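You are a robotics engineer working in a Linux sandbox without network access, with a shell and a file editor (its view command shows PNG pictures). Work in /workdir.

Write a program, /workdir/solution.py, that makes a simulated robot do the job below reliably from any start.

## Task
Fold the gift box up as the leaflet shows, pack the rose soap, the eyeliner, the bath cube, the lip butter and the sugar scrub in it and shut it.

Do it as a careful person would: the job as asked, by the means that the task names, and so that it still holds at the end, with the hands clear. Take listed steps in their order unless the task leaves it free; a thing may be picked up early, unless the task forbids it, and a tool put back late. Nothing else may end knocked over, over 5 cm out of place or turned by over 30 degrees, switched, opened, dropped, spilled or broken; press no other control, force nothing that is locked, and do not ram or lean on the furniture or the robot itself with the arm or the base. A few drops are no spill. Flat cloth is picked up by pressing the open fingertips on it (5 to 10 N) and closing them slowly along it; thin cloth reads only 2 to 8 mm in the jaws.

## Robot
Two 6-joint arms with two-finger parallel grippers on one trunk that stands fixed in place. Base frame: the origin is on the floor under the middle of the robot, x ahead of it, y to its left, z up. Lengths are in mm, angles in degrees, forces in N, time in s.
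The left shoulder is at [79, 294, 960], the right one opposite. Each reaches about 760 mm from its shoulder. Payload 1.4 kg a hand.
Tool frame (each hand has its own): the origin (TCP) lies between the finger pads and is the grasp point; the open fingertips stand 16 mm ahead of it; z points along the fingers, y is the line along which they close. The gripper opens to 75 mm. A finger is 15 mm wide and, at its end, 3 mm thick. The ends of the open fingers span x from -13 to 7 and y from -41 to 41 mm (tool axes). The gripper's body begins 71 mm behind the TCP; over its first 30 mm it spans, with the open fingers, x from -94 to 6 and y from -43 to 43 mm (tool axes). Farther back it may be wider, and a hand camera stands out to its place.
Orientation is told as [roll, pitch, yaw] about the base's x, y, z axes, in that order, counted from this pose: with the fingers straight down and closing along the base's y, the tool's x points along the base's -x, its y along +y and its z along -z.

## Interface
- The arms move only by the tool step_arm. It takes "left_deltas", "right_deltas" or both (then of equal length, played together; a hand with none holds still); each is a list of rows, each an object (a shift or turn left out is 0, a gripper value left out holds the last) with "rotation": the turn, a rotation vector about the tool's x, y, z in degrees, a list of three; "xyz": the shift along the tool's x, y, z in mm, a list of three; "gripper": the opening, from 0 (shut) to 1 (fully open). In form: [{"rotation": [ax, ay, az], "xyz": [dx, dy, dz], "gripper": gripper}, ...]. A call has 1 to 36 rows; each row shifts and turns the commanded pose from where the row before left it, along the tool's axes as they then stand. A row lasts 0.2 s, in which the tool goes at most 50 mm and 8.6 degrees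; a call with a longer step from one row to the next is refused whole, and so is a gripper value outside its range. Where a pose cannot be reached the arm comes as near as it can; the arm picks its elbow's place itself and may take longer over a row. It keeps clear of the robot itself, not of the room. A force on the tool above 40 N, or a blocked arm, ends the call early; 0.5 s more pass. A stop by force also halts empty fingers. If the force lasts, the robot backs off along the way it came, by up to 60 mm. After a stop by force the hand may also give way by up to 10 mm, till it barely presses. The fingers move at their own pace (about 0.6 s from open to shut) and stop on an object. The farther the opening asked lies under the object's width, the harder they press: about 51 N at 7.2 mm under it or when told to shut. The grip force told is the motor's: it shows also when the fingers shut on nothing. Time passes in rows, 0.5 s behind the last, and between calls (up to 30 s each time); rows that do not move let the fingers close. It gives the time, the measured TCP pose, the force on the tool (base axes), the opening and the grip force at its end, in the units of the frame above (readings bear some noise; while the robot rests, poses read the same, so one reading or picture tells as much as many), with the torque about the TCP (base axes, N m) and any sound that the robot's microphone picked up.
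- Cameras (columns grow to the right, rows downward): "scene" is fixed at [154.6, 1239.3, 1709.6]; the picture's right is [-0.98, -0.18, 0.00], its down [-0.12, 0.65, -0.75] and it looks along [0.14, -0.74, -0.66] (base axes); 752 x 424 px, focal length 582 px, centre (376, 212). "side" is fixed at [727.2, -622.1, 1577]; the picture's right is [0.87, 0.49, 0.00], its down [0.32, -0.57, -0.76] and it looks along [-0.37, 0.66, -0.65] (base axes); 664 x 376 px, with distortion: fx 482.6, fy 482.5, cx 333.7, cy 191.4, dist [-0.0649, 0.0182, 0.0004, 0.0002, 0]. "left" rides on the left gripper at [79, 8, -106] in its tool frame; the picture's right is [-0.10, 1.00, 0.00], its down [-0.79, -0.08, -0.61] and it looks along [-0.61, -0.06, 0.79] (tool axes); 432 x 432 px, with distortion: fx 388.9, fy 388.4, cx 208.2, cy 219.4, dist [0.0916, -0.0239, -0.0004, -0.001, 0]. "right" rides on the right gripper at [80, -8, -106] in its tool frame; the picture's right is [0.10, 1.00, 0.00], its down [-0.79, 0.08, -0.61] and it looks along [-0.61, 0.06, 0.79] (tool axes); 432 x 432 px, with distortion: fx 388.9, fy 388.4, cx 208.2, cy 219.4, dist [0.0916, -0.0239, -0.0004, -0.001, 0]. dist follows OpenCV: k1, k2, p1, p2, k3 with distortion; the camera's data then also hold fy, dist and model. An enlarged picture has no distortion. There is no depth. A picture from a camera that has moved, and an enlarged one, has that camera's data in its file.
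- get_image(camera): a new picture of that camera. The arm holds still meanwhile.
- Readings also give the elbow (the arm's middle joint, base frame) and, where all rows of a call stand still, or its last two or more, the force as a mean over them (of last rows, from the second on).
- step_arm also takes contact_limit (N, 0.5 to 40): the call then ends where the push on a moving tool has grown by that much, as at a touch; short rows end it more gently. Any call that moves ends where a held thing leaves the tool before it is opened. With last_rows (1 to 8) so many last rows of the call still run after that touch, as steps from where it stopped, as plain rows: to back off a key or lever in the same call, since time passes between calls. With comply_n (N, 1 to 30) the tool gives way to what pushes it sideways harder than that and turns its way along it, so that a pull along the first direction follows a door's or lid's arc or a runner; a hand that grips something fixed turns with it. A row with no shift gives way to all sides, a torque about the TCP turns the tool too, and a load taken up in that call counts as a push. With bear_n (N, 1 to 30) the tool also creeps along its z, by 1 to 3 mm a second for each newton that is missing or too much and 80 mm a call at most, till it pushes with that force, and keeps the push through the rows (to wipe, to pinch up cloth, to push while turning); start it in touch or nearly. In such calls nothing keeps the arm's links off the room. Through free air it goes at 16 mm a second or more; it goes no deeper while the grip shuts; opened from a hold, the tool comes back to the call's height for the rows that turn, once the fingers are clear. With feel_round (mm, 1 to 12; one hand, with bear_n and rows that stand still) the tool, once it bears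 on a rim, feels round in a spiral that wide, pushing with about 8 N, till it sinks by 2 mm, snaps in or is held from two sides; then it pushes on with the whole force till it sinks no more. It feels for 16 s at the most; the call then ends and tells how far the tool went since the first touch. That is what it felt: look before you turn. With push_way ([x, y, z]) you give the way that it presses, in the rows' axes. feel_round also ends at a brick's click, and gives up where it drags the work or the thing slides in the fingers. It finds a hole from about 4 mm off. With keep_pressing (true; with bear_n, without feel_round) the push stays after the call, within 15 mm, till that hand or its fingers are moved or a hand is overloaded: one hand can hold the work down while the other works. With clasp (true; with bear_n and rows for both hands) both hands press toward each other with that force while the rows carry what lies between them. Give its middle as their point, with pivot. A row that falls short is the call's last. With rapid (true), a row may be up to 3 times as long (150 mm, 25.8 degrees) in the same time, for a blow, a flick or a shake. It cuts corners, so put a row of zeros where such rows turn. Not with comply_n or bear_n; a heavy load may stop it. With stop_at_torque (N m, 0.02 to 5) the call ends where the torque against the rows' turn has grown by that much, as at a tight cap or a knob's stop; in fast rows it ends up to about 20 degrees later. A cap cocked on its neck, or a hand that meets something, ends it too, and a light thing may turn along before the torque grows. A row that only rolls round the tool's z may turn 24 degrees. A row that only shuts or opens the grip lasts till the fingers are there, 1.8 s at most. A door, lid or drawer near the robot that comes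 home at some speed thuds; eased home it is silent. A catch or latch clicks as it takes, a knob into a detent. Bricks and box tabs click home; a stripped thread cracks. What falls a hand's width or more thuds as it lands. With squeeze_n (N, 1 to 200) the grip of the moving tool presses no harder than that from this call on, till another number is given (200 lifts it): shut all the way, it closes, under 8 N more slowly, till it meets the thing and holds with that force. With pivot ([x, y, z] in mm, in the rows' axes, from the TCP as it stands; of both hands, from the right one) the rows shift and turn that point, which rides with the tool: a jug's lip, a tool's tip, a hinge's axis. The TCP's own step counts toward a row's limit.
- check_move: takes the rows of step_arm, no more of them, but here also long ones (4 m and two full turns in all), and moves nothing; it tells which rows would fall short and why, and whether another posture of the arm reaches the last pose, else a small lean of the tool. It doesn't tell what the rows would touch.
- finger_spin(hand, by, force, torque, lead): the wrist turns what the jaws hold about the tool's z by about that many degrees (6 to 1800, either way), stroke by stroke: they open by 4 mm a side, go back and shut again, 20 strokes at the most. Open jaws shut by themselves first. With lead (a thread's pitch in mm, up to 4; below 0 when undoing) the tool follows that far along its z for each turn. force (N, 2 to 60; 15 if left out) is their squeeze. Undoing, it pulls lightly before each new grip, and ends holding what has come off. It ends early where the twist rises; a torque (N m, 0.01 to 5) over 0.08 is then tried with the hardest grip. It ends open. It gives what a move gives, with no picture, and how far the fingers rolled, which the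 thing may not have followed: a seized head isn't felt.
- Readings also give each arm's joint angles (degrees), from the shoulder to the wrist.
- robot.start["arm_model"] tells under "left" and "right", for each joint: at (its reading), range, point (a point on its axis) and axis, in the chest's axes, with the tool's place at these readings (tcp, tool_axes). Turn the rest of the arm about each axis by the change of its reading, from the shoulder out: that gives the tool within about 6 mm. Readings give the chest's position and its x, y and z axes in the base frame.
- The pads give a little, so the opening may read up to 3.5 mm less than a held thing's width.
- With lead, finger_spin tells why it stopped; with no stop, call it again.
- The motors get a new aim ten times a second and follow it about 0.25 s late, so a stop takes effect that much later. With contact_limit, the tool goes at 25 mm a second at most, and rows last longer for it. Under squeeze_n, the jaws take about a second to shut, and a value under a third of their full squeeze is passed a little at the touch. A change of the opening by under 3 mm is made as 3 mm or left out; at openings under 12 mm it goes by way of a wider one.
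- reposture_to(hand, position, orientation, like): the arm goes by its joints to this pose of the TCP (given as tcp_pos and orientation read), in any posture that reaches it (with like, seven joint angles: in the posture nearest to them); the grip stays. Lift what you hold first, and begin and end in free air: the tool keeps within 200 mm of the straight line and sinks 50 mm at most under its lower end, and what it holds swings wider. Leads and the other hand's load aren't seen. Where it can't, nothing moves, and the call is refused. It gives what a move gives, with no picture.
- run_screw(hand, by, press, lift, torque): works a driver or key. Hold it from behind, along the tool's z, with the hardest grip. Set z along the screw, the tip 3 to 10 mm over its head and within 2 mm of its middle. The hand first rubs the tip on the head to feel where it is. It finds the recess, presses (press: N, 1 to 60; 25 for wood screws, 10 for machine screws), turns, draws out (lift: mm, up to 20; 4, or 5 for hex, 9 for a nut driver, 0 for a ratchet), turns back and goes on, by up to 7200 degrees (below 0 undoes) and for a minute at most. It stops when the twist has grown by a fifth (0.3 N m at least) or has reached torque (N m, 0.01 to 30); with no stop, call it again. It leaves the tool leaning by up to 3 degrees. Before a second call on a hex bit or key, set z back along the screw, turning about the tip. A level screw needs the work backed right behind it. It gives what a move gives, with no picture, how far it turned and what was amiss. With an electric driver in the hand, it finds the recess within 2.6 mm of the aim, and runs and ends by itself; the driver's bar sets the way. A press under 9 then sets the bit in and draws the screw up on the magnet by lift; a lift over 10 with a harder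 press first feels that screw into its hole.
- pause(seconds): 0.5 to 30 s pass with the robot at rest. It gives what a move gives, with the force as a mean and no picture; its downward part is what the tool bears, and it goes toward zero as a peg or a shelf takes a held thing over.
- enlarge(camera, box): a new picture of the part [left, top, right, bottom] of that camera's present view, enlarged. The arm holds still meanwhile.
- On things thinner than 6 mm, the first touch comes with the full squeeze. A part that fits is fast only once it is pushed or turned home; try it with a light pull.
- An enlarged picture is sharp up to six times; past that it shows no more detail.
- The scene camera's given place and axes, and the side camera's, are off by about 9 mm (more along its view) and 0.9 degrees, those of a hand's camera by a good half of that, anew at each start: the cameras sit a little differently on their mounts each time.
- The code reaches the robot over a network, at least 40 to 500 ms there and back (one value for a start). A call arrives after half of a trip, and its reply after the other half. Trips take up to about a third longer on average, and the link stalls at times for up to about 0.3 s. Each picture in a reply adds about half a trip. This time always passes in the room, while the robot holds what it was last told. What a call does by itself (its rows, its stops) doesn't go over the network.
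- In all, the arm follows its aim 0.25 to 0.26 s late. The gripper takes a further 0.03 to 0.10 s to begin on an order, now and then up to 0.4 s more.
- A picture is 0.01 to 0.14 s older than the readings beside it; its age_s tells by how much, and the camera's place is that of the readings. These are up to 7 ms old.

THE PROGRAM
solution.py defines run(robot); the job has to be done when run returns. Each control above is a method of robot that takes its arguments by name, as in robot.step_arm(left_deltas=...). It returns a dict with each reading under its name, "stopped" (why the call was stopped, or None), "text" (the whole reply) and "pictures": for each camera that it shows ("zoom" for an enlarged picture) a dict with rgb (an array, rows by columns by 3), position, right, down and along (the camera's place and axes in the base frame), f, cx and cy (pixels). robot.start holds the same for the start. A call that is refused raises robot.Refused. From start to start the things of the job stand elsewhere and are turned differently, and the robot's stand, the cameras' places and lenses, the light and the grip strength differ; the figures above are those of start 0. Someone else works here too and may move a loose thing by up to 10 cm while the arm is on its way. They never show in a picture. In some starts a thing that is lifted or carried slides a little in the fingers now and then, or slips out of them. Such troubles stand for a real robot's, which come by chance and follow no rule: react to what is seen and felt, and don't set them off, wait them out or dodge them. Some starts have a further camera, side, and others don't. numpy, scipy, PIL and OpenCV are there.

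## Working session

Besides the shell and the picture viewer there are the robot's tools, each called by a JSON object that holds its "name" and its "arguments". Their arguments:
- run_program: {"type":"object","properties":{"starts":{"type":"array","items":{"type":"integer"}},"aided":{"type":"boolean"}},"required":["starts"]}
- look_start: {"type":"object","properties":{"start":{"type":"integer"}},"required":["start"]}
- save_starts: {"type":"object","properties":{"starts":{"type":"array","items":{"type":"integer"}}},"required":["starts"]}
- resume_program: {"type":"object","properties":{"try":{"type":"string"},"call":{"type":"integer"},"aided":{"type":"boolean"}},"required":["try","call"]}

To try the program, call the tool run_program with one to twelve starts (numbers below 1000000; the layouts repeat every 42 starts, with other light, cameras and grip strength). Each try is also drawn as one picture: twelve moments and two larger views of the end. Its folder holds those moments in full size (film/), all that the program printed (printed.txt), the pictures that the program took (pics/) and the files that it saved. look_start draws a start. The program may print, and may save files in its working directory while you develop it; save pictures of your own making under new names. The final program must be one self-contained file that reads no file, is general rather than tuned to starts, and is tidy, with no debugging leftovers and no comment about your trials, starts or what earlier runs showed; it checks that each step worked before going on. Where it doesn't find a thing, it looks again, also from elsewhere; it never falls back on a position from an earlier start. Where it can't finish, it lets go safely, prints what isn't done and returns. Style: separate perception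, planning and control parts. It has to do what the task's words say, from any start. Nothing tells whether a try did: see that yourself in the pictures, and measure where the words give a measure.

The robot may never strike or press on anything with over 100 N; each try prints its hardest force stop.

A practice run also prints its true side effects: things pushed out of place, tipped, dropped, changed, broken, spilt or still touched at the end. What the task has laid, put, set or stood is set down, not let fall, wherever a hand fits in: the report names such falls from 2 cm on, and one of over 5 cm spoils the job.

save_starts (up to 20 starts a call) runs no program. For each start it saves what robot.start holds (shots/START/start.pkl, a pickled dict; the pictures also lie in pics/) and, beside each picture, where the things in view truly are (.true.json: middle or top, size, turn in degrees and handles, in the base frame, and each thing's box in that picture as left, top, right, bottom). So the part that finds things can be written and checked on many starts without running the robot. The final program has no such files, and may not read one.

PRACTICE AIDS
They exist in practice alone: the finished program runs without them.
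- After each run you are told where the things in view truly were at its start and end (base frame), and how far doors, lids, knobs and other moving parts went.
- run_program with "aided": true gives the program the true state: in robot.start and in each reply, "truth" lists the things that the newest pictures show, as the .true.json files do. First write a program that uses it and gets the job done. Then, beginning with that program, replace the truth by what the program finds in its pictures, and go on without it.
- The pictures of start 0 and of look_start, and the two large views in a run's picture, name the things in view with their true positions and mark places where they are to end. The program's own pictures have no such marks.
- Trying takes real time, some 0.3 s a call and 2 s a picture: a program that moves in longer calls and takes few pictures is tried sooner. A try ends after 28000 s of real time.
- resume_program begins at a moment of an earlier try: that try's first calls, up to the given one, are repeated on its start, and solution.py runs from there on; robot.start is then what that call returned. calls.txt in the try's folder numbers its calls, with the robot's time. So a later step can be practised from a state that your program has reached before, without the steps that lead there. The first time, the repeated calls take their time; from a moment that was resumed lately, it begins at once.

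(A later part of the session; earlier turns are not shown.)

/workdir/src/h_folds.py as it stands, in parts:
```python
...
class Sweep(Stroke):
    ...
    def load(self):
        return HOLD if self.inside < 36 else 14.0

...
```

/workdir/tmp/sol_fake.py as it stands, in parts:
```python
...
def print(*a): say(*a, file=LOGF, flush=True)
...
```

{"name": "run_program", "arguments": {"starts": [630,632,643,663,633,636,645,651,652,655,659,664], "aided": true}}

```text
start 630: the program ran to its end; ended at 1636 s after 778 calls; force stops 0; side effects: none; picture: runs/063_start630/film.png
truly, at the start (base frame, mm): gift box middle [437.0, 259.0, 741.0], turned -14.0 degrees; rose soap middle [262.0, -38.0, 750.0], turned 44.0 degrees; gift box inside top [438.0, 261.0, 743.0], turned -14.0 degrees; eyeliner middle [421.0, -31.0, 749.0], turned -74.0 degrees; bath cube middle [500.0, 22.0, 750.0], turned 36.0 degrees; lip butter middle [373.0, -143.0, 749.0], turned -49.0 degrees; sugar scrub middle [253.0, -123.0, 750.0], turned 161.0 degrees; gift box left front ear middle [305.0, 176.0, 741.0], turned to -0.0 degrees (shut 90.0, open 0.0); gift box wall top middle [402.0, 120.0, 741.0], turned to -0.0 degrees (shut 90.0, open 0.0); gift box front wall middle [410.0, 149.0, 741.0], turned to -0.0 degrees (shut 90.0, open 0.0); gift box inner wall middle [395.0, 92.0, 741.0], turned to -0.0 degrees (shut 90.0, open 0.0); gift box left side middle [332.0, 285.0, 741.0], turned to -0.0 degrees (shut 90.0, open 0.0); gift box right front ear middle [515.0, 124.0, 741.0], turned to -0.0 degrees (shut 90.0, open 0.0); gift box left back ear middle [360.0, 395.0, 741.0], turned to 0.0 degrees (shut 90.0, open 0.0); gift box right side middle [542.0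, 233.0, 741.0], turned to -0.0 degrees (shut 90.0, open 0.0); gift box back wall middle [465.0, 369.0, 741.0], turned to -0.0 degrees (shut 90.0, open 0.0)
truly, at the end (base frame, mm): gift box middle [367.0, 60.0, 741.0], turned 11.0 degrees; rose soap middle [331.0, 93.0, 753.0], turned 11.0 degrees; gift box inside top [366.0, 61.0, 743.0], turned 11.0 degrees; eyeliner middle [369.0, 14.0, 752.0], turned 11.0 degrees; bath cube middle [393.0, 102.0, 753.0], turned 11.0 degrees; sugar scrub middle [396.0, 57.0, 753.0], turned 172.0 degrees
truly, parts that move: gift box left front ear turns from 90 (shut) to 0 (open) degrees: -0 at the start, -6.9 to 164.9 on the way, 89.6 at the end; gift box wall top turns from 90 (shut) to 0 (open) degrees: -0 at the start, -0 to 91.3 on the way, 91 at the end; gift box front wall turns from 90 (shut) to 0 (open) degrees: -0 at the start, -0.2 to 92.2 on the way, 89.5 at the end; gift box inner wall turns from 90 (shut) to 0 (open) degrees: -0 at the start, -0 to 121.1 on the way, 88.3 at the end; gift box left side turns from 90 (shut) to 0 (open) degrees: -0 at the start, -0 to 139.4 on the way, 89.6 at the end; gift box right front ear turns from 90 (shut) to 0 (open) degrees: -0 at the start, -10.4 to 153.1 on the way, 89.6 at the end; gift box left back ear turns from 90 (shut) to 0 (open) degrees: 0 at the start, -7 to 143.3 on the way, 89.5 at the end; gift box right side turns from 90 (shut) to 0 (open) degrees: -0 at the start, -0 to 141.2 on the way, 89.4 at the end

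start 632: the program ran to its end; ended at 1494 s after 793 calls; force stops 0; side effects: none; picture: runs/063_start632/film.png
truly, at the start (base frame, mm): gift box middle [458.0, 144.0, 741.0], turned -8.0 degrees; rose soap middle [572.0, -213.0, 750.0], turned -23.0 degrees; gift box inside top [458.0, 146.0, 743.0], turned -8.0 degrees; eyeliner middle [699.0, -93.0, 749.0], turned 166.0 degrees; bath cube middle [420.0, -161.0, 750.0], turned 0.0 degrees; lip butter middle [419.0, -230.0, 749.0], turned 19.0 degrees; sugar scrub middle [600.0, -114.0, 750.0], turned -34.0 degrees; gift box left front ear middle [334.0, 48.0, 741.0], turned to -0.0 degrees (shut 90.0, open 0.0); gift box left side middle [351.0, 160.0, 741.0], turned to -0.0 degrees (shut 90.0, open 0.0); gift box front wall middle [441.0, 32.0, 741.0], turned to -0.0 degrees (shut 90.0, open 0.0); gift box wall top middle [437.0, 2.0, 741.0], turned to -0.0 degrees (shut 90.0, open 0.0); gift box inner wall middle [432.0, -27.0, 741.0], turned to -0.0 degrees (shut 90.0, open 0.0); gift box left back ear middle [367.0, 271.0, 741.0], turned to 0.0 degrees (shut 90.0, open 0.0); gift box back wall middle [474.0, 256.0, 741.0], turned to -0.0 degrees (shut 90.0, open 0.0); gift box right front ear middle [548.0, 17.0, 741.0], turned to -0.0 degrees (shut 90.0, open 0.0); gift box right side middle [565.0, 128.0, 741.0], turned to -0.0 degrees (shut 90.0, open 0.0)
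truly, at the end (base frame, mm): gift box middle [453.0, -38.0, 741.0], turned 1.0 degrees; rose soap middle [421.0, -2.0, 753.0], turned 1.0 degrees; gift box inside top [453.0, -36.0, 743.0], turned 1.0 degrees; eyeliner middle [455.0, -85.0, 752.0], turned -179.0 degrees; bath cube middle [484.0, 0.0, 753.0], turned 91.0 degrees; lip butter middle [423.0, -50.0, 753.0], turned 20.0 degrees; sugar scrub middle [483.0, -47.0, 753.0], turned 27.0 degrees
truly, parts that move: gift box left front ear turns from 90 (shut) to 0 (open) degrees: -0 at the start, -3.7 to 147.6 on the way, 89.6 at the end; gift box left side turns from 90 (shut) to 0 (open) degrees: -0 at the start, -0 to 136.6 on the way, 89.6 at the end; gift box front wall turns from 90 (shut) to 0 (open) degrees: -0 at the start, -0.5 to 90.7 on the way, 89.5 at the end; gift box wall top turns from 90 (shut) to 0 (open) degrees: -0 at the start, -0 to 91.7 on the way, 90.3 at the end; gift box inner wall turns from 90 (shut) to 0 (open) degrees: -0 at the start, -0 to 120.9 on the way, 88.9 at the end; gift box left back ear turns from 90 (shut) to 0 (open) degrees: 0 at the start, -3.7 to 150.9 on the way, 89.5 at the end; gift box back wall turns from 90 (shut) to 0 (open) degrees: -0 at the start, -0.2 to 90.2 on the way, 87.6 at the end; gift box right front ear turns from 90 (shut) to 0 (open) degrees: -0 at the start, -27.8 to 150.9 on the way, 89.6 at the end

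start 643: the program ran to its end; ended at 1640 s after 679 calls; force stops 1, the hardest at 40 N; side effects: none; picture: runs/063_start643/film.png
truly, at the start (base frame, mm): gift box middle [414.0, 364.0, 741.0], turned -8.0 degrees; rose soap middle [482.0, -119.0, 750.0], turned -63.0 degrees; gift box inside top [415.0, 365.0, 743.0], turned -8.0 degrees; eyeliner middle [372.0, -62.0, 749.0], turned 158.0 degrees; bath cube middle [509.0, 77.0, 750.0], turned -153.0 degrees; lip butter middle [328.0, -130.0, 749.0], turned -117.0 degrees; sugar scrub middle [363.0, 64.0, 750.0], turned 112.0 degrees; gift box inner wall middle [389.0, 193.0, 741.0], turned to -0.0 degrees (shut 90.0, open 0.0); gift box wall top middle [394.0, 222.0, 741.0], turned to -0.0 degrees (shut 90.0, open 0.0); gift box front wall middle [398.0, 252.0, 741.0], turned to -0.0 degrees (shut 90.0, open 0.0); gift box left front ear middle [291.0, 268.0, 741.0], turned to -0.0 degrees (shut 90.0, open 0.0); gift box right front ear middle [505.0, 237.0, 741.0], turned to -0.0 degrees (shut 90.0, open 0.0); gift box left side middle [307.0, 379.0, 741.0], turned to -0.0 degrees (shut 90.0, open 0.0); gift box right side middle [522.0, 348.0, 741.0], turned to -0.0 degrees (shut 90.0, open 0.0); gift box left back ear middle [324.0, 491.0, 741.0], turned to 0.0 degrees (shut 90.0, open 0.0); gift box back wall middle [431.0, 476.0, 741.0], turned to -0.0 degrees (shut 90.0, open 0.0)
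truly, at the end (base frame, mm): gift box middle [374.0, 90.0, 741.0], turned 9.0 degrees; rose soap middle [339.0, 118.0, 753.0], turned 9.0 degrees; gift box inside top [373.0, 91.0, 743.0], turned 9.0 degrees; eyeliner middle [380.0, 41.0, 752.0], turned -172.0 degrees; bath cube middle [403.0, 131.0, 753.0], turned -172.0 degrees; lip butter middle [344.0, 75.0, 753.0], turned -48.0 degrees; sugar scrub middle [403.0, 83.0, 753.0], turned 90.0 degrees
truly, parts that move: gift box inner wall turns from 90 (shut) to 0 (open) degrees: -0 at the start, -0 to 122.4 on the way, 90.8 at the end; gift box wall top turns from 90 (shut) to 0 (open) degrees: -0 at the start, -0.2 to 89.8 on the way, 88.4 at the end; gift box front wall turns from 90 (shut) to 0 (open) degrees: -0 at the start, -0.1 to 91.9 on the way, 89.5 at the end; gift box left front ear turns from 90 (shut) to 0 (open) degrees: -0 at the start, -4.2 to 160.2 on the way, 89.6 at the end; gift box right front ear turns from 90 (shut) to 0 (open) degrees: -0 at the start, -6.3 to 152.4 on the way, 89.6 at the end; gift box left side turns from 90 (shut) to 0 (open) degrees: -0 at the start, -0 to 137.6 on the way, 89.6 at the end; gift box right side turns from 90 (shut) to 0 (open) degrees: -0 at the start, -0 to 138.9 on the way, 89.6 at the end; gift box left back ear turns from 90 (shut) to 0 (open) degrees: 0 at the start, -4.3 to 151.4 on the way, 85.5 at the end

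start 663: the program ran to its end; ended at 1743 s after 786 calls; force stops 0; side effects: none; picture: runs/063_start663/film.png
truly, at the start (base frame, mm): gift box middle [427.0, 309.0, 741.0], turned -5.0 degrees; rose soap middle [697.0, 54.0, 750.0], turned 131.0 degrees; gift box inside top [427.0, 311.0, 743.0], turned -5.0 degrees; eyeliner middle [639.0, -104.0, 749.0], turned -115.0 degrees; bath cube middle [442.0, 40.0, 750.0], turned 156.0 degrees; lip butter middle [360.0, -131.0, 749.0], turned -77.0 degrees; sugar scrub middle [590.0, 80.0, 750.0], turned 50.0 degrees; gift box left front ear middle [310.0, 206.0, 741.0], turned to -0.0 degrees (shut 90.0, open 0.0); gift box left side middle [319.0, 318.0, 741.0], turned to -0.0 degrees (shut 90.0, open 0.0); gift box wall top middle [415.0, 167.0, 741.0], turned to -0.0 degrees (shut 90.0, open 0.0); gift box front wall middle [418.0, 196.0, 741.0], turned to -0.0 degrees (shut 90.0, open 0.0); gift box inner wall middle [413.0, 137.0, 741.0], turned to -0.0 degrees (shut 90.0, open 0.0); gift box left back ear middle [329.0, 430.0, 741.0], turned to 0.0 degrees (shut 90.0, open 0.0); gift box right front ear middle [526.0, 188.0, 741.0], turned to -0.0 degrees (shut 90.0, open 0.0); gift box back wall middle [437.0, 422.0, 741.0], turned to -0.0 degrees (shut 90.0, open 0.0); gift box right side middle [535.0, 301.0, 741.0], turned to -0.0 degrees (shut 90.0, open 0.0)
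truly, at the end (base frame, mm): gift box middle [413.0, 46.0, 741.0], turned 9.0 degrees; rose soap middle [379.0, 81.0, 753.0], turned 9.0 degrees; gift box inside top [412.0, 48.0, 743.0], turned 9.0 degrees; eyeliner middle [423.0, 0.0, 752.0], turned -171.0 degrees; bath cube middle [443.0, 89.0, 753.0], turned 99.0 degrees; lip butter middle [384.0, 30.0, 753.0], turned -84.0 degrees; sugar scrub middle [446.0, 38.0, 753.0], turned 44.0 degrees
truly, parts that move: gift box left front ear turns from 90 (shut) to 0 (open) degrees: -0 at the start, -6.6 to 158 on the way, 89.6 at the end; gift box left side turns from 90 (shut) to 0 (open) degrees: -0 at the start, -0 to 139.1 on the way, 89.6 at the end; gift box wall top turns from 90 (shut) to 0 (open) degrees: -0 at the start, -0 to 89.6 on the way, 88.2 at the end; gift box front wall turns from 90 (shut) to 0 (open) degrees: -0 at the start, -0.5 to 91.1 on the way, 89.5 at the end; gift box inner wall turns from 90 (shut) to 0 (open) degrees: -0 at the start, -0 to 122.4 on the way, 91 at the end; gift box left back ear turns from 90 (shut) to 0 (open) degrees: 0 at the start, -6.7 to 144.6 on the way, 89.5 at the end; gift box right front ear turns from 90 (shut) to 0 (open) degrees: -0 at the start, -10.2 to 143.7 on the way, 89.6 at the end; gift box back wall turns from 90 (shut) to 0 (open) degrees: -0 at the start, -0.4 to 87.7 on the way, 87.6 at the end

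start 633: the program ran to its end; ended at 1700 s after 703 calls; force stops 0; side effects: none; picture: runs/063_start633/film.png
truly, at the start (base frame, mm): gift box middle [347.0, 72.0, 741.0], turned 8.0 degrees; rose soap middle [217.0, -102.0, 750.0], turned -18.0 degrees; gift box inside top [347.0, 73.0, 743.0], turned 8.0 degrees; eyeliner middle [316.0, -255.0, 749.0], turned 136.0 degrees; bath cube middle [550.0, -141.0, 750.0], turned 22.0 degrees; lip butter middle [236.0, -191.0, 749.0], turned -2.0 degrees; sugar scrub middle [479.0, -177.0, 750.0], turned -180.0 degrees; gift box left side middle [240.0, 56.0, 741.0], turned to -0.0 degrees (shut 90.0, open 0.0); gift box left front ear middle [256.0, -55.0, 741.0], turned to -0.0 degrees (shut 90.0, open 0.0); gift box front wall middle [363.0, -40.0, 741.0], turned to -0.0 degrees (shut 90.0, open 0.0); gift box left back ear middle [224.0, 167.0, 741.0], turned to 0.0 degrees (shut 90.0, open 0.0); gift box wall top middle [368.0, -70.0, 741.0], turned to -0.0 degrees (shut 90.0, open 0.0); gift box back wall middle [331.0, 184.0, 741.0], turned to -0.0 degrees (shut 90.0, open 0.0); gift box inner wall middle [372.0, -99.0, 741.0], turned to -0.0 degrees (shut 90.0, open 0.0); gift box right side middle [454.0, 87.0, 741.0], turned to -0.0 degrees (shut 90.0, open 0.0); gift box right front ear middle [470.0, -24.0, 741.0], turned to -0.0 degrees (shut 90.0, open 0.0)
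truly, at the end (base frame, mm): gift box middle [376.0, 78.0, 741.0], turned 7.0 degrees; rose soap middle [342.0, 111.0, 753.0], turned 7.0 degrees; gift box inside top [376.0, 80.0, 743.0], turned 7.0 degrees; eyeliner middle [380.0, 30.0, 752.0], turned -173.0 degrees; bath cube middle [404.0, 120.0, 753.0], turned 7.0 degrees; lip butter middle [346.0, 64.0, 753.0], turned 5.0 degrees; sugar scrub middle [404.0, 73.0, 753.0], turned -172.0 degrees
truly, parts that move: gift box left side turns from 90 (shut) to 0 (open) degrees: -0 at the start, -0 to 145.4 on the way, 89.6 at the end; gift box left front ear turns from 90 (shut) to 0 (open) degrees: -0 at the start, -20.5 to 165.1 on the way, 89.6 at the end; gift box front wall turns from 90 (shut) to 0 (open) degrees: -0 at the start, -0.1 to 90.6 on the way, 89.5 at the end; gift box left back ear turns from 90 (shut) to 0 (open) degrees: 0 at the start, -20.8 to 152.3 on the way, 86.2 at the end; gift box wall top turns from 90 (shut) to 0 (open) degrees: -0 at the start, -0.2 to 90.5 on the way, 88.8 at the end; gift box back wall turns from 90 (shut) to 0 (open) degrees: -0 at the start, -0.9 to 90.5 on the way, 87.6 at the end; gift box inner wall turns from 90 (shut) to 0 (open) degrees: -0 at the start, -0 to 125 on the way, 90.5 at the end; gift box right side turns from 90 (shut) to 0 (open) degrees: -0 at the start, -0 to 147.5 on the way, 89.6 at the end

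start 636: the program ran to its end; ended at 1266 s after 633 calls; force stops 0; side effects: none; picture: runs/063_start636/film.png
truly, at the start (base frame, mm): gift box middle [420.0, 95.0, 741.0], turned 24.0 degrees; rose soap middle [494.0, -188.0, 750.0], turned 163.0 degrees; gift box inside top [419.0, 97.0, 743.0], turned 24.0 degrees; eyeliner middle [364.0, -172.0, 749.0], turned -4.0 degrees; bath cube middle [398.0, -257.0, 750.0], turned 159.0 degrees; lip butter middle [320.0, -278.0, 749.0], turned -2.0 degrees; sugar scrub middle [501.0, -297.0, 750.0], turned -154.0 degrees; gift box left side middle [321.0, 52.0, 741.0], turned to 0.0 degrees (shut 90.0, open 0.0); gift box left front ear middle [366.0, -51.0, 741.0], turned to -0.0 degrees (shut 90.0, open 0.0); gift box left back ear middle [276.0, 155.0, 741.0], turned to 0.0 degrees (shut 90.0, open 0.0); gift box front wall middle [465.0, -9.0, 741.0], turned to -0.0 degrees (shut 90.0, open 0.0); gift box back wall middle [374.0, 199.0, 741.0], turned to -0.0 degrees (shut 90.0, open 0.0); gift box wall top middle [477.0, -36.0, 741.0], turned to -0.0 degrees (shut 90.0, open 0.0); gift box inner wall middle [489.0, -63.0, 741.0], turned to -0.0 degrees (shut 90.0, open 0.0); gift box left lid wing middle [240.0, 262.0, 741.0], turned to 0.0 degrees (shut 90.0, open 0.0); gift box right side middle [519.0, 138.0, 741.0], turned to -0.0 degrees (shut 90.0, open 0.0)
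truly, at the end (base frame, mm): gift box middle [408.0, 3.0, 741.0], turned 0.0 degrees; rose soap middle [376.0, 39.0, 753.0], turned -180.0 degrees; gift box inside top [408.0, 4.0, 743.0], turned 0.0 degrees; eyeliner middle [408.0, -45.0, 752.0], turned 0.0 degrees; bath cube middle [442.0, 38.0, 753.0], turned -180.0 degrees; lip butter middle [379.0, -8.0, 753.0], turned -2.0 degrees; sugar scrub middle [435.0, -8.0, 753.0], turned -154.0 degrees
truly, parts that move: gift box left side turns from 90 (shut) to 0 (open) degrees: 0 at the start, 0 to 140.5 on the way, 89.8 at the end; gift box left front ear turns from 90 (shut) to 0 (open) degrees: -0 at the start, -8.9 to 152.2 on the way, 89.6 at the end; gift box left back ear turns from 90 (shut) to 0 (open) degrees: 0 at the start, -9.2 to 154 on the way, 86.4 at the end; gift box front wall turns from 90 (shut) to 0 (open) degrees: -0 at the start, -0.5 to 90.6 on the way, 89.5 at the end; gift box back wall turns from 90 (shut) to 0 (open) degrees: -0 at the start, -1.4 to 90.5 on the way, 87.8 at the end; gift box wall top turns from 90 (shut) to 0 (open) degrees: -0 at the start, -0 to 89.6 on the way, 88.3 at the end; gift box inner wall turns from 90 (shut) to 0 (open) degrees: -0 at the start, -0 to 134.6 on the way, 91 at the end; gift box left lid wing turns from 90 (shut) to 0 (open) degrees: 0 at the start, 0 to 163.5 on the way, 95.7 at the end

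start 645: the program ran to its end; ended at 1704 s after 761 calls; force stops 0; side effects: none; picture: runs/063_start645/film.png
truly, at the start (base frame, mm): gift box middle [384.0, 291.0, 741.0], turned 13.0 degrees; rose soap middle [316.0, 18.0, 750.0], turned 108.0 degrees; gift box inside top [384.0, 293.0, 743.0], turned 13.0 degrees; eyeliner middle [429.0, 28.0, 749.0], turned 93.0 degrees; bath cube middle [584.0, -106.0, 750.0], turned -43.0 degrees; lip butter middle [569.0, 66.0, 749.0], turned 31.0 degrees; sugar scrub middle [632.0, -24.0, 750.0], turned -46.0 degrees; gift box left front ear middle [304.0, 157.0, 741.0], turned to -0.0 degrees (shut 90.0, open 0.0); gift box left side middle [278.0, 267.0, 741.0], turned to -0.0 degrees (shut 90.0, open 0.0); gift box front wall middle [409.0, 181.0, 741.0], turned to -0.0 degrees (shut 90.0, open 0.0); gift box wall top middle [416.0, 152.0, 741.0], turned to -0.0 degrees (shut 90.0, open 0.0); gift box inner wall middle [423.0, 123.0, 741.0], turned to -0.0 degrees (shut 90.0, open 0.0); gift box left back ear middle [253.0, 377.0, 741.0], turned to 0.0 degrees (shut 90.0, open 0.0); gift box right front ear middle [514.0, 206.0, 741.0], turned to -0.0 degrees (shut 90.0, open 0.0); gift box right side middle [489.0, 316.0, 741.0], turned to -0.0 degrees (shut 90.0, open 0.0); gift box back wall middle [359.0, 402.0, 741.0], turned to -0.0 degrees (shut 90.0, open 0.0)
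truly, at the end (base frame, mm): gift box middle [381.0, 76.0, 741.0], turned 9.0 degrees; rose soap middle [346.0, 107.0, 753.0], turned 9.0 degrees; gift box inside top [381.0, 77.0, 743.0], turned 9.0 degrees; eyeliner middle [393.0, 30.0, 752.0], turned 9.0 degrees; bath cube middle [411.0, 118.0, 753.0], turned -82.0 degrees; lip butter middle [353.0, 60.0, 753.0], turned 39.0 degrees; sugar scrub middle [411.0, 73.0, 753.0], turned -7.0 degrees
truly, parts that move: gift box left front ear turns from 90 (shut) to 0 (open) degrees: -0 at the start, -5.8 to 161.1 on the way, 89.6 at the end; gift box left side turns from 90 (shut) to 0 (open) degrees: -0 at the start, -0 to 138.6 on the way, 89.6 at the end; gift box front wall turns from 90 (shut) to 0 (open) degrees: -0 at the start, -0.1 to 91.1 on the way, 89.5 at the end; gift box wall top turns from 90 (shut) to 0 (open) degrees: -0 at the start, -0 to 89.9 on the way, 88.3 at the end; gift box inner wall turns from 90 (shut) to 0 (open) degrees: -0 at the start, -0 to 122.8 on the way, 90.9 at the end; gift box left back ear turns from 90 (shut) to 0 (open) degrees: 0 at the start, -6 to 152 on the way, 85.6 at the end; gift box right front ear turns from 90 (shut) to 0 (open) degrees: -0 at the start, -7.7 to 153.4 on the way, 89.6 at the end; gift box right side turns from 90 (shut) to 0 (open) degrees: -0 at the start, -0 to 139.9 on the way, 89.6 at the end

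start 651: the program ran to its end; ended at 1793 s after 713 calls; force stops 1, the hardest at 44 N; side effects: none; picture: runs/063_start651/film.png
truly, at the start (base frame, mm): gift box middle [308.0, 178.0, 741.0], turned 5.0 degrees; rose soap middle [243.0, -198.0, 750.0], turned 103.0 degrees; gift box inside top [308.0, 179.0, 743.0], turned 5.0 degrees; eyeliner middle [475.0, -122.0, 749.0], turned 175.0 degrees; bath cube middle [434.0, -67.0, 750.0], turned -98.0 degrees; lip butter middle [271.0, -96.0, 749.0], turned 163.0 degrees; sugar scrub middle [365.0, -156.0, 750.0], turned 91.0 degrees; gift box front wall middle [317.0, 65.0, 741.0], turned to -0.0 degrees (shut 90.0, open 0.0); gift box wall top middle [320.0, 35.0, 741.0], turned to -0.0 degrees (shut 90.0, open 0.0); gift box inner wall middle [322.0, 5.0, 741.0], turned to -0.0 degrees (shut 90.0, open 0.0); gift box right front ear middle [425.0, 74.0, 741.0], turned to -0.0 degrees (shut 90.0, open 0.0); gift box left front ear middle [210.0, 57.0, 741.0], turned to -0.0 degrees (shut 90.0, open 0.0); gift box right side middle [416.0, 186.0, 741.0], turned to -0.0 degrees (shut 90.0, open 0.0); gift box left side middle [201.0, 169.0, 741.0], turned to -0.0 degrees (shut 90.0, open 0.0); gift box back wall middle [299.0, 290.0, 741.0], turned to -0.0 degrees (shut 90.0, open 0.0); gift box right back ear middle [407.0, 298.0, 741.0], turned to 0.0 degrees (shut 90.0, open 0.0)
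truly, at the end (base frame, mm): gift box middle [377.0, 79.0, 741.0], turned 9.0 degrees; rose soap middle [345.0, 108.0, 753.0], turned -170.0 degrees; gift box inside top [377.0, 80.0, 743.0], turned 9.0 degrees; eyeliner middle [386.0, 27.0, 752.0], turned -170.0 degrees; bath cube middle [404.0, 118.0, 753.0], turned -80.0 degrees; lip butter middle [348.0, 61.0, 753.0], turned 173.0 degrees; sugar scrub middle [407.0, 68.0, 753.0], turned 101.0 degrees
truly, parts that move: gift box front wall turns from 90 (shut) to 0 (open) degrees: -0 at the start, -1 to 90.5 on the way, 89.5 at the end; gift box wall top turns from 90 (shut) to 0 (open) degrees: -0 at the start, -0 to 88.6 on the way, 87.5 at the end; gift box inner wall turns from 90 (shut) to 0 (open) degrees: -0 at the start, -0 to 124.8 on the way, 91.7 at the end; gift box right front ear turns from 90 (shut) to 0 (open) degrees: -0 at the start, -23.8 to 151 on the way, 89.6 at the end; gift box left front ear turns from 90 (shut) to 0 (open) degrees: -0 at the start, -7.7 to 154.3 on the way, 89.6 at the end; gift box right side turns from 90 (shut) to 0 (open) degrees: -0 at the start, -0 to 146.7 on the way, 89.6 at the end; gift box left side turns from 90 (shut) to 0 (open) degrees: -0 at the start, -0 to 139.9 on the way, 89.6 at the end; gift box back wall turns from 90 (shut) to 0 (open) degrees: -0 at the start, -0.8 to 90.5 on the way, 87.8 at the end

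start 652: the program ran to its end; ended at 1728 s after 723 calls; force stops 0; side effects: none; picture: runs/063_start652/film.png
truly, at the start (base frame, mm): gift box middle [345.0, 311.0, 741.0], turned -27.0 degrees; rose soap middle [300.0, 55.0, 750.0], turned -74.0 degrees; gift box inside top [345.0, 313.0, 743.0], turned -27.0 degrees; eyeliner middle [303.0, -139.0, 749.0], turned 138.0 degrees; bath cube middle [521.0, -54.0, 750.0], turned 69.0 degrees; lip butter middle [469.0, 92.0, 749.0], turned 81.0 degrees; sugar scrub middle [441.0, -133.0, 750.0], turned 111.0 degrees; gift box front wall middle [293.0, 210.0, 741.0], turned to -0.0 degrees (shut 90.0, open 0.0); gift box wall top middle [279.0, 184.0, 741.0], turned to -0.0 degrees (shut 90.0, open 0.0); gift box inner wall middle [265.0, 158.0, 741.0], turned to -0.0 degrees (shut 90.0, open 0.0); gift box right front ear middle [389.0, 162.0, 741.0], turned to -0.0 degrees (shut 90.0, open 0.0); gift box left front ear middle [197.0, 260.0, 741.0], turned to -0.0 degrees (shut 90.0, open 0.0); gift box right side middle [441.0, 262.0, 741.0], turned to -0.0 degrees (shut 90.0, open 0.0); gift box left side middle [248.0, 361.0, 741.0], turned to -0.0 degrees (shut 90.0, open 0.0); gift box back wall middle [396.0, 412.0, 741.0], turned to -0.0 degrees (shut 90.0, open 0.0); gift box right back ear middle [492.0, 362.0, 741.0], turned to 0.0 degrees (shut 90.0, open 0.0)
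truly, at the end (base frame, mm): gift box middle [375.0, 86.0, 741.0], turned 9.0 degrees; rose soap middle [340.0, 116.0, 753.0], turned -170.0 degrees; gift box inside top [375.0, 88.0, 743.0], turned 9.0 degrees; eyeliner middle [382.0, 38.0, 752.0], turned -170.0 degrees; bath cube middle [399.0, 128.0, 753.0], turned 10.0 degrees; lip butter middle [346.0, 70.0, 753.0], turned 91.0 degrees; sugar scrub middle [403.0, 82.0, 753.0], turned 120.0 degrees
truly, parts that move: gift box front wall turns from 90 (shut) to 0 (open) degrees: -0 at the start, -0.2 to 90.6 on the way, 89.5 at the end; gift box wall top turns from 90 (shut) to 0 (open) degrees: -0 at the start, -0 to 89.5 on the way, 88.5 at the end; gift box inner wall turns from 90 (shut) to 0 (open) degrees: -0 at the start, -0.1 to 122.4 on the way, 90.7 at the end; gift box right front ear turns from 90 (shut) to 0 (open) degrees: -0 at the start, -23.8 to 154.6 on the way, 89.6 at the end; gift box left front ear turns from 90 (shut) to 0 (open) degrees: -0 at the start, -5.5 to 149.9 on the way, 89.6 at the end; gift box right side turns from 90 (shut) to 0 (open) degrees: -0 at the start, -0 to 146.7 on the way, 89.6 at the end; gift box left side turns from 90 (shut) to 0 (open) degrees: -0 at the start, -0 to 138.4 on the way, 89.6 at the end; gift box back wall turns from 90 (shut) to 0 (open) degrees: -0 at the start, -0.2 to 90.5 on the way, 87.6 at the end

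start 655: the program ran to its end; ended at 1503 s after 755 calls; force stops 0; side effects: none; picture: runs/063_start655/film.png
truly, at the start (base frame, mm): gift box middle [401.0, 240.0, 741.0], turned 8.0 degrees; rose soap middle [475.0, -130.0, 750.0], turned -96.0 degrees; gift box inside top [400.0, 241.0, 743.0], turned 8.0 degrees; eyeliner middle [336.0, -89.0, 749.0], turned -113.0 degrees; bath cube middle [533.0, 3.0, 750.0], turned 110.0 degrees; lip butter middle [653.0, -27.0, 749.0], turned 146.0 degrees; sugar scrub middle [591.0, -150.0, 750.0], turned 171.0 degrees; gift box left front ear middle [309.0, 114.0, 741.0], turned to -0.0 degrees (shut 90.0, open 0.0); gift box left side middle [293.0, 225.0, 741.0], turned to -0.0 degrees (shut 90.0, open 0.0); gift box front wall middle [416.0, 128.0, 741.0], turned to -0.0 degrees (shut 90.0, open 0.0); gift box wall top middle [420.0, 98.0, 741.0], turned to -0.0 degrees (shut 90.0, open 0.0); gift box inner wall middle [424.0, 69.0, 741.0], turned to -0.0 degrees (shut 90.0, open 0.0); gift box left back ear middle [278.0, 337.0, 741.0], turned to 0.0 degrees (shut 90.0, open 0.0); gift box right front ear middle [523.0, 143.0, 741.0], turned to -0.0 degrees (shut 90.0, open 0.0); gift box back wall middle [385.0, 352.0, 741.0], turned to -0.0 degrees (shut 90.0, open 0.0); gift box right side middle [508.0, 255.0, 741.0], turned to -0.0 degrees (shut 90.0, open 0.0)
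truly, at the end (base frame, mm): gift box middle [387.0, 94.0, 741.0], turned 11.0 degrees; rose soap middle [352.0, 125.0, 753.0], turned -169.0 degrees; gift box inside top [386.0, 95.0, 743.0], turned 11.0 degrees; eyeliner middle [395.0, 46.0, 752.0], turned -169.0 degrees; bath cube middle [413.0, 138.0, 753.0], turned 101.0 degrees; lip butter middle [356.0, 82.0, 753.0], turned -129.0 degrees; sugar scrub middle [416.0, 92.0, 753.0], turned -119.0 degrees
truly, parts that move: gift box left front ear turns from 90 (shut) to 0 (open) degrees: -0 at the start, -5.7 to 159.5 on the way, 89.6 at the end; gift box left side turns from 90 (shut) to 0 (open) degrees: -0 at the start, -0 to 138.6 on the way, 89.6 at the end; gift box front wall turns from 90 (shut) to 0 (open) degrees: -0 at the start, -0.2 to 90.9 on the way, 89.5 at the end; gift box wall top turns from 90 (shut) to 0 (open) degrees: -0 at the start, -0 to 90.3 on the way, 88.7 at the end; gift box inner wall turns from 90 (shut) to 0 (open) degrees: -0 at the start, -0.1 to 123 on the way, 90.5 at the end; gift box left back ear turns from 90 (shut) to 0 (open) degrees: 0 at the start, -5.9 to 153.4 on the way, 85.6 at the end; gift box right front ear turns from 90 (shut) to 0 (open) degrees: -0 at the start, -23.6 to 144.8 on the way, 89.6 at the end; gift box back wall turns from 90 (shut) to 0 (open) degrees: -0 at the start, -0.4 to 90.5 on the way, 88.3 at the end

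start 659: the program ran to its end; ended at 1346 s after 685 calls; force stops 0; side effects: none; picture: runs/063_start659/film.png
truly, at the start (base frame, mm): gift box middle [366.0, 305.0, 741.0], turned -12.0 degrees; rose soap middle [277.0, 18.0, 750.0], turned 60.0 degrees; gift box inside top [367.0, 307.0, 743.0], turned -12.0 degrees; eyeliner middle [442.0, -94.0, 749.0], turned 14.0 degrees; bath cube middle [390.0, -14.0, 750.0], turned 81.0 degrees; lip butter middle [267.0, -140.0, 749.0], turned 36.0 degrees; sugar scrub middle [543.0, -161.0, 750.0], turned 157.0 degrees; gift box wall top middle [337.0, 165.0, 741.0], turned to -0.0 degrees (shut 90.0, open 0.0); gift box left front ear middle [237.0, 218.0, 741.0], turned to -0.0 degrees (shut 90.0, open 0.0); gift box inner wall middle [331.0, 136.0, 741.0], turned to -0.0 degrees (shut 90.0, open 0.0); gift box front wall middle [343.0, 195.0, 741.0], turned to -0.0 degrees (shut 90.0, open 0.0); gift box left side middle [260.0, 328.0, 741.0], turned to -0.0 degrees (shut 90.0, open 0.0); gift box right front ear middle [449.0, 173.0, 741.0], turned to -0.0 degrees (shut 90.0, open 0.0); gift box right side middle [472.0, 283.0, 741.0], turned to -0.0 degrees (shut 90.0, open 0.0); gift box left back ear middle [284.0, 438.0, 741.0], turned to 0.0 degrees (shut 90.0, open 0.0); gift box back wall middle [390.0, 416.0, 741.0], turned to -0.0 degrees (shut 90.0, open 0.0)
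truly, at the end (base frame, mm): gift box middle [364.0, 69.0, 741.0], turned 9.0 degrees; rose soap middle [332.0, 102.0, 753.0], turned -171.0 degrees; gift box inside top [364.0, 71.0, 743.0], turned 9.0 degrees; eyeliner middle [371.0, 23.0, 752.0], turned 9.0 degrees; bath cube middle [394.0, 110.0, 753.0], turned 99.0 degrees; lip butter middle [335.0, 53.0, 753.0], turned 45.0 degrees; sugar scrub middle [394.0, 65.0, 753.0], turned 166.0 degrees
truly, parts that move: gift box wall top turns from 90 (shut) to 0 (open) degrees: -0 at the start, -4.3 to 89.7 on the way, 89.1 at the end; gift box left front ear turns from 90 (shut) to 0 (open) degrees: -0 at the start, -7.6 to 154.3 on the way, 89.6 at the end; gift box inner wall turns from 90 (shut) to 0 (open) degrees: -0 at the start, -0 to 124.8 on the way, 90.1 at the end; gift box front wall turns from 90 (shut) to 0 (open) degrees: -0 at the start, -3.4 to 90.9 on the way, 89.5 at the end; gift box left side turns from 90 (shut) to 0 (open) degrees: -0 at the start, -0 to 139.9 on the way, 89.6 at the end; gift box right front ear turns from 90 (shut) to 0 (open) degrees: -0 at the start, -9.7 to 149.9 on the way, 89.6 at the end; gift box right side turns from 90 (shut) to 0 (open) degrees: -0 at the start, -0 to 140.9 on the way, 89.6 at the end; gift box left back ear turns from 90 (shut) to 0 (open) degrees: 0 at the start, -7.8 to 151.6 on the way, 89.5 at the end

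start 664: the program ran to its end; ended at 1569 s after 738 calls; force stops 2, the hardest at 40 N; side effects: none; picture: runs/063_start664/film.png
truly, at the start (base frame, mm): gift box middle [482.0, 201.0, 741.0], turned 6.0 degrees; rose soap middle [525.0, -59.0, 750.0], turned 133.0 degrees; gift box inside top [482.0, 202.0, 743.0], turned 6.0 degrees; eyeliner middle [591.0, -180.0, 749.0], turned 12.0 degrees; bath cube middle [648.0, -96.0, 750.0], turned -142.0 degrees; lip butter middle [498.0, -213.0, 749.0], turned -23.0 degrees; sugar scrub middle [416.0, -145.0, 750.0], turned 29.0 degrees; gift box left front ear middle [386.0, 78.0, 741.0], turned to -0.0 degrees (shut 90.0, open 0.0); gift box left side middle [374.0, 190.0, 741.0], turned to -0.0 degrees (shut 90.0, open 0.0); gift box front wall middle [493.0, 88.0, 741.0], turned to -0.0 degrees (shut 90.0, open 0.0); gift box wall top middle [496.0, 58.0, 741.0], turned to -0.0 degrees (shut 90.0, open 0.0); gift box inner wall middle [499.0, 29.0, 741.0], turned to -0.0 degrees (shut 90.0, open 0.0); gift box left back ear middle [363.0, 302.0, 741.0], turned to 0.0 degrees (shut 90.0, open 0.0); gift box back wall middle [470.0, 313.0, 741.0], turned to -0.0 degrees (shut 90.0, open 0.0); gift box right front ear middle [600.0, 99.0, 741.0], turned to -0.0 degrees (shut 90.0, open 0.0); gift box right side middle [589.0, 211.0, 741.0], turned to -0.0 degrees (shut 90.0, open 0.0)
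truly, at the end (base frame, mm): gift box middle [451.0, -4.0, 741.0], turned 10.0 degrees; rose soap middle [416.0, 27.0, 753.0], turned -170.0 degrees; gift box inside top [451.0, -2.0, 743.0], turned 10.0 degrees; eyeliner middle [462.0, -52.0, 752.0], turned 10.0 degrees; bath cube middle [483.0, 39.0, 753.0], turned -169.0 degrees; lip butter middle [422.0, -19.0, 753.0], turned -13.0 degrees; sugar scrub middle [478.0, -8.0, 753.0], turned 37.0 degrees
truly, parts that move: gift box left front ear turns from 90 (shut) to 0 (open) degrees: -0 at the start, -8.2 to 149.7 on the way, 89.6 at the end; gift box left side turns from 90 (shut) to 0 (open) degrees: -0 at the start, -0 to 138.8 on the way, 89.6 at the end; gift box front wall turns from 90 (shut) to 0 (open) degrees: -0 at the start, -2.4 to 90.6 on the way, 89.5 at the end; gift box wall top turns from 90 (shut) to 0 (open) degrees: -0 at the start, -4.2 to 91.9 on the way, 90.6 at the end; gift box inner wall turns from 90 (shut) to 0 (open) degrees: -0 at the start, -0 to 123.6 on the way, 88.6 at the end; gift box left back ear turns from 90 (shut) to 0 (open) degrees: 0 at the start, -8.2 to 152.8 on the way, 89.5 at the end; gift box back wall turns from 90 (shut) to 0 (open) degrees: -0 at the start, -0.6 to 90 on the way, 88.2 at the end; gift box right front ear turns from 90 (shut) to 0 (open) degrees: -0 at the start, -22.2 to 150.9 on the way, 89.6 at the end
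```

```bash
cd /workdir; cat > tmp/chk.sh <<'EOF'
for d in /workdir/runs/$1_*; do echo == $(basename $d); grep -h "TROUBLE\|STOP\|Not done\|Traceback\|thud\|WRONG" $d/log.txt $d/printed.txt | grep -v "left the tool" | cut -c1-170 | awk '!s[$0]++'; grep "MARK shut" $d/log.txt | cut -c1-220; done
EOF
bash tmp/chk.sh 063; cat > tmp/t123.py <<'EOF'
import pickle,glob,sys,re,numpy as np
for d in sorted(glob.glob('/workdir/runs/%s_*'%sys.argv[1])):
    L=pickle.load(open(d+'/dev.pkl','rb'))['log'];T={}
    for e in L:
        for t in e['r'].get('truth') or []: T[t['name']]=t
    b=T['gift box'];a=np.radians(b['yaw']);R=np.array([[np.cos(a),np.sin(a)],[-np.sin(a),np.cos(a)]])
    print(d[-8:],[(n[:3],*(R@(np.array(T[n]['centre'][:2])-b['centre'][:2])).astype(int).tolist(),int(T[n]['centre'][2])) for n in ('rose soap','eyeliner','bath cube','lip butter','sugar scrub')],'angles %.0f..%.0f'%(min(t['now'] for t in T.values() if 'now' in t),max(t['now'] for t in T.values() if 'now' in t)))
EOF
python3 tmp/t123.py 063; python3 tmp/t123.py 062
```

```text
== 063_start630
WRONG None {'tuck': np.float64(-43.418209450684365)} [11.2  5.1  0.2]
WRONG None {'left back ear': np.float64(-7.530528101518328)} [11.2  4.8 -0.2]
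MARK shut 776 t1632 wall4176 cpu535 367,60,11 fro=90 inn=88 lbe=90 lfe=90 ls=90 lw=94 lid=93 rfe=90 top=91 tuc=86
== 063_start632
TROUBLE 716 the eyeliner can't be laid in the box
MARK shut 791 t1490 wall3175 cpu290 453,-38,1 fro=90 inn=89 lbe=90 lfe=90 ls=90 lw=88 lid=93 top=90 tuc=87
== 063_start633
  STOP 105 None ["left hand out of reach, approached as far as the arm can: row 2 (row 2: the arm would meet the robot's body; short by 5.0 mm and 2.0 degrees)"]
  STOP 116 None ["left hand out of reach, approached as far as the arm can: row 2 (row 2: the arm would meet the robot's body; short by 4.0 mm and 1.0 degrees)"]
  STOP 140 None ["left hand out of reach, approached as far as the arm can: row 2 (row 2: the arm would meet the robot's body; short by 4.0 mm and 1.0 degrees)"]
  STOP 141 stopped in row 9 (left hand): the arm was blocked (hand on the robot's body); the commande []
MARK shut 701 t1692 wall4182 cpu450 376,78,7 fro=90 inn=90 lfe=90 ls=90 lw=96 lid=93 rfe=90 top=89 tuc=87
== 063_start636
MARK shut 631 t1261 wall2299 cpu82 408,3,0 fro=90 inn=91 lfe=90 ls=90 lw=96 lid=94 rfe=90 top=88 tuc=86
== 063_start643
  STOP 393 stopped in row 2 (left hand): the force on the tool passed its limit at 40 N (the readings []
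MARK shut 677 t1634 wall4223 cpu554 374,90,9 fro=90 inn=91 lfe=90 ls=90 lw=94 lid=94 rfe=90 top=88 tuc=86
== 063_start645
MARK shut 759 t1697 wall4270 cpu444 381,76,9 fro=90 inn=91 lfe=90 ls=90 lw=92 lid=93 rfe=90 top=88 tuc=87
== 063_start651
  STOP 676 stopped in row 4 (left hand): the force on the tool passed its limit at 44 N (the readings []
TROUBLE 676 the right and left hand was stopped
MARK shut 711 t1786 wall4078 cpu314 377,79,9 fro=90 inn=92 lfe=90 ls=90 lw=93 lid=94 rfe=90 top=88 tuc=85
== 063_start652
MARK shut 721 t1721 wall4229 cpu445 375,86,9 fro=90 inn=91 lfe=90 ls=90 lw=96 lid=93 rfe=90 top=88 tuc=87
== 063_start655
  STOP 404 None ["right hand out of reach, approached as far as the arm can: row 1 (row 1: the arm can't take that pose from this posture; short by 0.0 mm and 3.0 degre"]
MARK shut 753 t1497 wall4067 cpu521 387,94,11 fro=90 inn=90 lfe=90 ls=90 lw=92 lid=94 rfe=90 top=89 tuc=86
== 063_start659
MARK shut 683 t1341 wall4149 cpu640 364,69,9 fro=90 inn=90 lfe=90 ls=90 lw=89 lid=93 rfe=90 top=89 tuc=87
== 063_start663
WRONG None {'left wing': np.float64(-8.0)} [-0.4  2.   0.4]
MARK shut 784 t1738 wall4301 cpu486 413,46,9 fro=90 inn=91 lfe=90 ls=90 lw=98 lid=93 rfe=90 top=88 tuc=87
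== 063_start664
  STOP 102 stopped in row 4 (left hand): the force on the tool passed its limit at 40 N (the readings []
  STOP 116 stopped in row 4 (left hand): the force on the tool passed its limit at 40 N (the readings []
MARK shut 736 t1562 wall3177 cpu261 451,-4,10 fro=90 inn=89 lfe=90 ls=90 lw=93 lid=94 rfe=90 top=91 tuc=86
start630 [('ros', -29, 39, 753), ('eye', -6, -45, 752), ('bat', 33, 36, 753), ('lip', -31, -9, 753), ('sug', 27, -8, 753)] angles 85..94
start632 [('ros', -31, 36, 753), ('eye', 1, -47, 752), ('bat', 31, 37, 753), ('lip', -30, -11, 753), ('sug', 29, -9, 753)] angles 85..93
start633 [('ros', -29, 36, 753), ('eye', -1, -48, 752), ('bat', 32, 38, 753), ('lip', -31, -10, 753), ('sug', 27, -8, 753)] angles 86..96
start636 [('ros', -32, 36, 753), ('eye', 0, -48, 752), ('bat', 34, 35, 753), ('lip', -29, -11, 753), ('sug', 27, -11, 753)] angles 86..96
start643 [('ros', -30, 33, 753), ('eye', -1, -49, 752), ('bat', 35, 35, 753), ('lip', -31, -10, 753), ('sug', 27, -11, 753)] angles 85..98
start645 [('ros', -29, 36, 753), ('eye', 4, -47, 752), ('bat', 36, 36, 753), ('lip', -30, -11, 753), ('sug', 29, -7, 753)] angles 85..93
start651 [('ros', -27, 33, 753), ('eye', 0, -52, 752), ('bat', 32, 34, 753), ('lip', -31, -13, 753), ('sug', 27, -15, 753)] angles 85..94
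start652 [('ros', -29, 35, 753), ('eye', 0, -48, 752), ('bat', 30, 37, 753), ('lip', -31, -11, 753), ('sug', 27, -8, 753)] angles 85..96
start655 [('ros', -28, 37, 753), ('eye', -1, -48, 752), ('bat', 33, 38, 753), ('lip', -32, -5, 753), ('sug', 28, -7, 753)] angles 85..94
start659 [('ros', -26, 37, 753), ('eye', 0, -46, 752), ('bat', 36, 35, 753), ('lip', -31, -11, 753), ('sug', 29, -8, 753)] angles 85..93
start663 [('ros', -28, 39, 753), ('eye', 2, -46, 752), ('bat', 36, 37, 753), ('lip', -31, -11, 753), ('sug', 31, -13, 753)] angles 85..98
start664 [('ros', -29, 36, 753), ('eye', 2, -49, 752), ('bat', 38, 36, 753), ('lip', -31, -9, 753), ('sug', 25, -8, 753)] angles 85..94
start547 [('ros', -30, 37, 753), ('eye', 0, -46, 752), ('bat', 31, 38, 753), ('lip', -31, -11, 753), ('sug', 32, -3, 753)] angles 86..96
start554 [('ros', -29, 36, 753), ('eye', 0, -48, 752), ('bat', 34, 38, 753), ('lip', -30, -11, 753), ('sug', 27, -9, 753)] angles 86..94
start556 [('ros', -28, 35, 753), ('eye', 1, -47, 752), ('bat', 33, 35, 753), ('lip', -29, -10, 752), ('sug', 29, -8, 753)] angles 77..102
start557 [('ros', -27, 34, 753), ('eye', 0, -49, 752), ('bat', 34, 37, 753), ('lip', -32, -9, 753), ('sug', 26, -9, 753)] angles 85..96
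start569 [('ros', -28, 36, 753), ('eye', -1, -49, 752), ('bat', 35, 38, 753), ('lip', -30, -13, 753), ('sug', 29, -10, 753)] angles 85..95
start572 [('ros', -29, 36, 753), ('eye', -4, -45, 753), ('bat', 34, 37, 753), ('lip', -31, -10, 753), ('sug', 28, -11, 753)] angles 78..101
start577 [('ros', -28, 35, 753), ('eye', 0, -47, 752), ('bat', 33, 36, 753), ('lip', -30, -11, 753), ('sug', 30, -8, 753)] angles 86..97
start581 [('ros', -32, 37, 753), ('eye', -2, -46, 752), ('bat', 34, 38, 753), ('lip', -32, -11, 753), ('sug', 26, -5, 753)] angles 81..98
start583 [('ros', -30, 35, 753), ('eye', 0, -46, 752), ('bat', 33, 37, 753), ('lip', -32, -10, 753), ('sug', 26, -5, 753)] angles 86..96
start584 [('ros', -29, 36, 753), ('eye', 3, -47, 752), ('bat', 36, 39, 753), ('lip', -30, -6, 753), ('sug', 32, -6, 753)] angles 85..94
start585 [('ros', -27, 36, 753), ('eye', 2, -48, 752), ('bat', 34, 34, 753), ('lip', -30, -10, 753), ('sug', 28, -10, 753)] angles 84..95
start589 [('ros', -31, 38, 753), ('eye', 0, -50, 752), ('bat', 37, 39, 753), ('lip', -31, -12, 753), ('sug', 27, -10, 753)] angles 86..93
```

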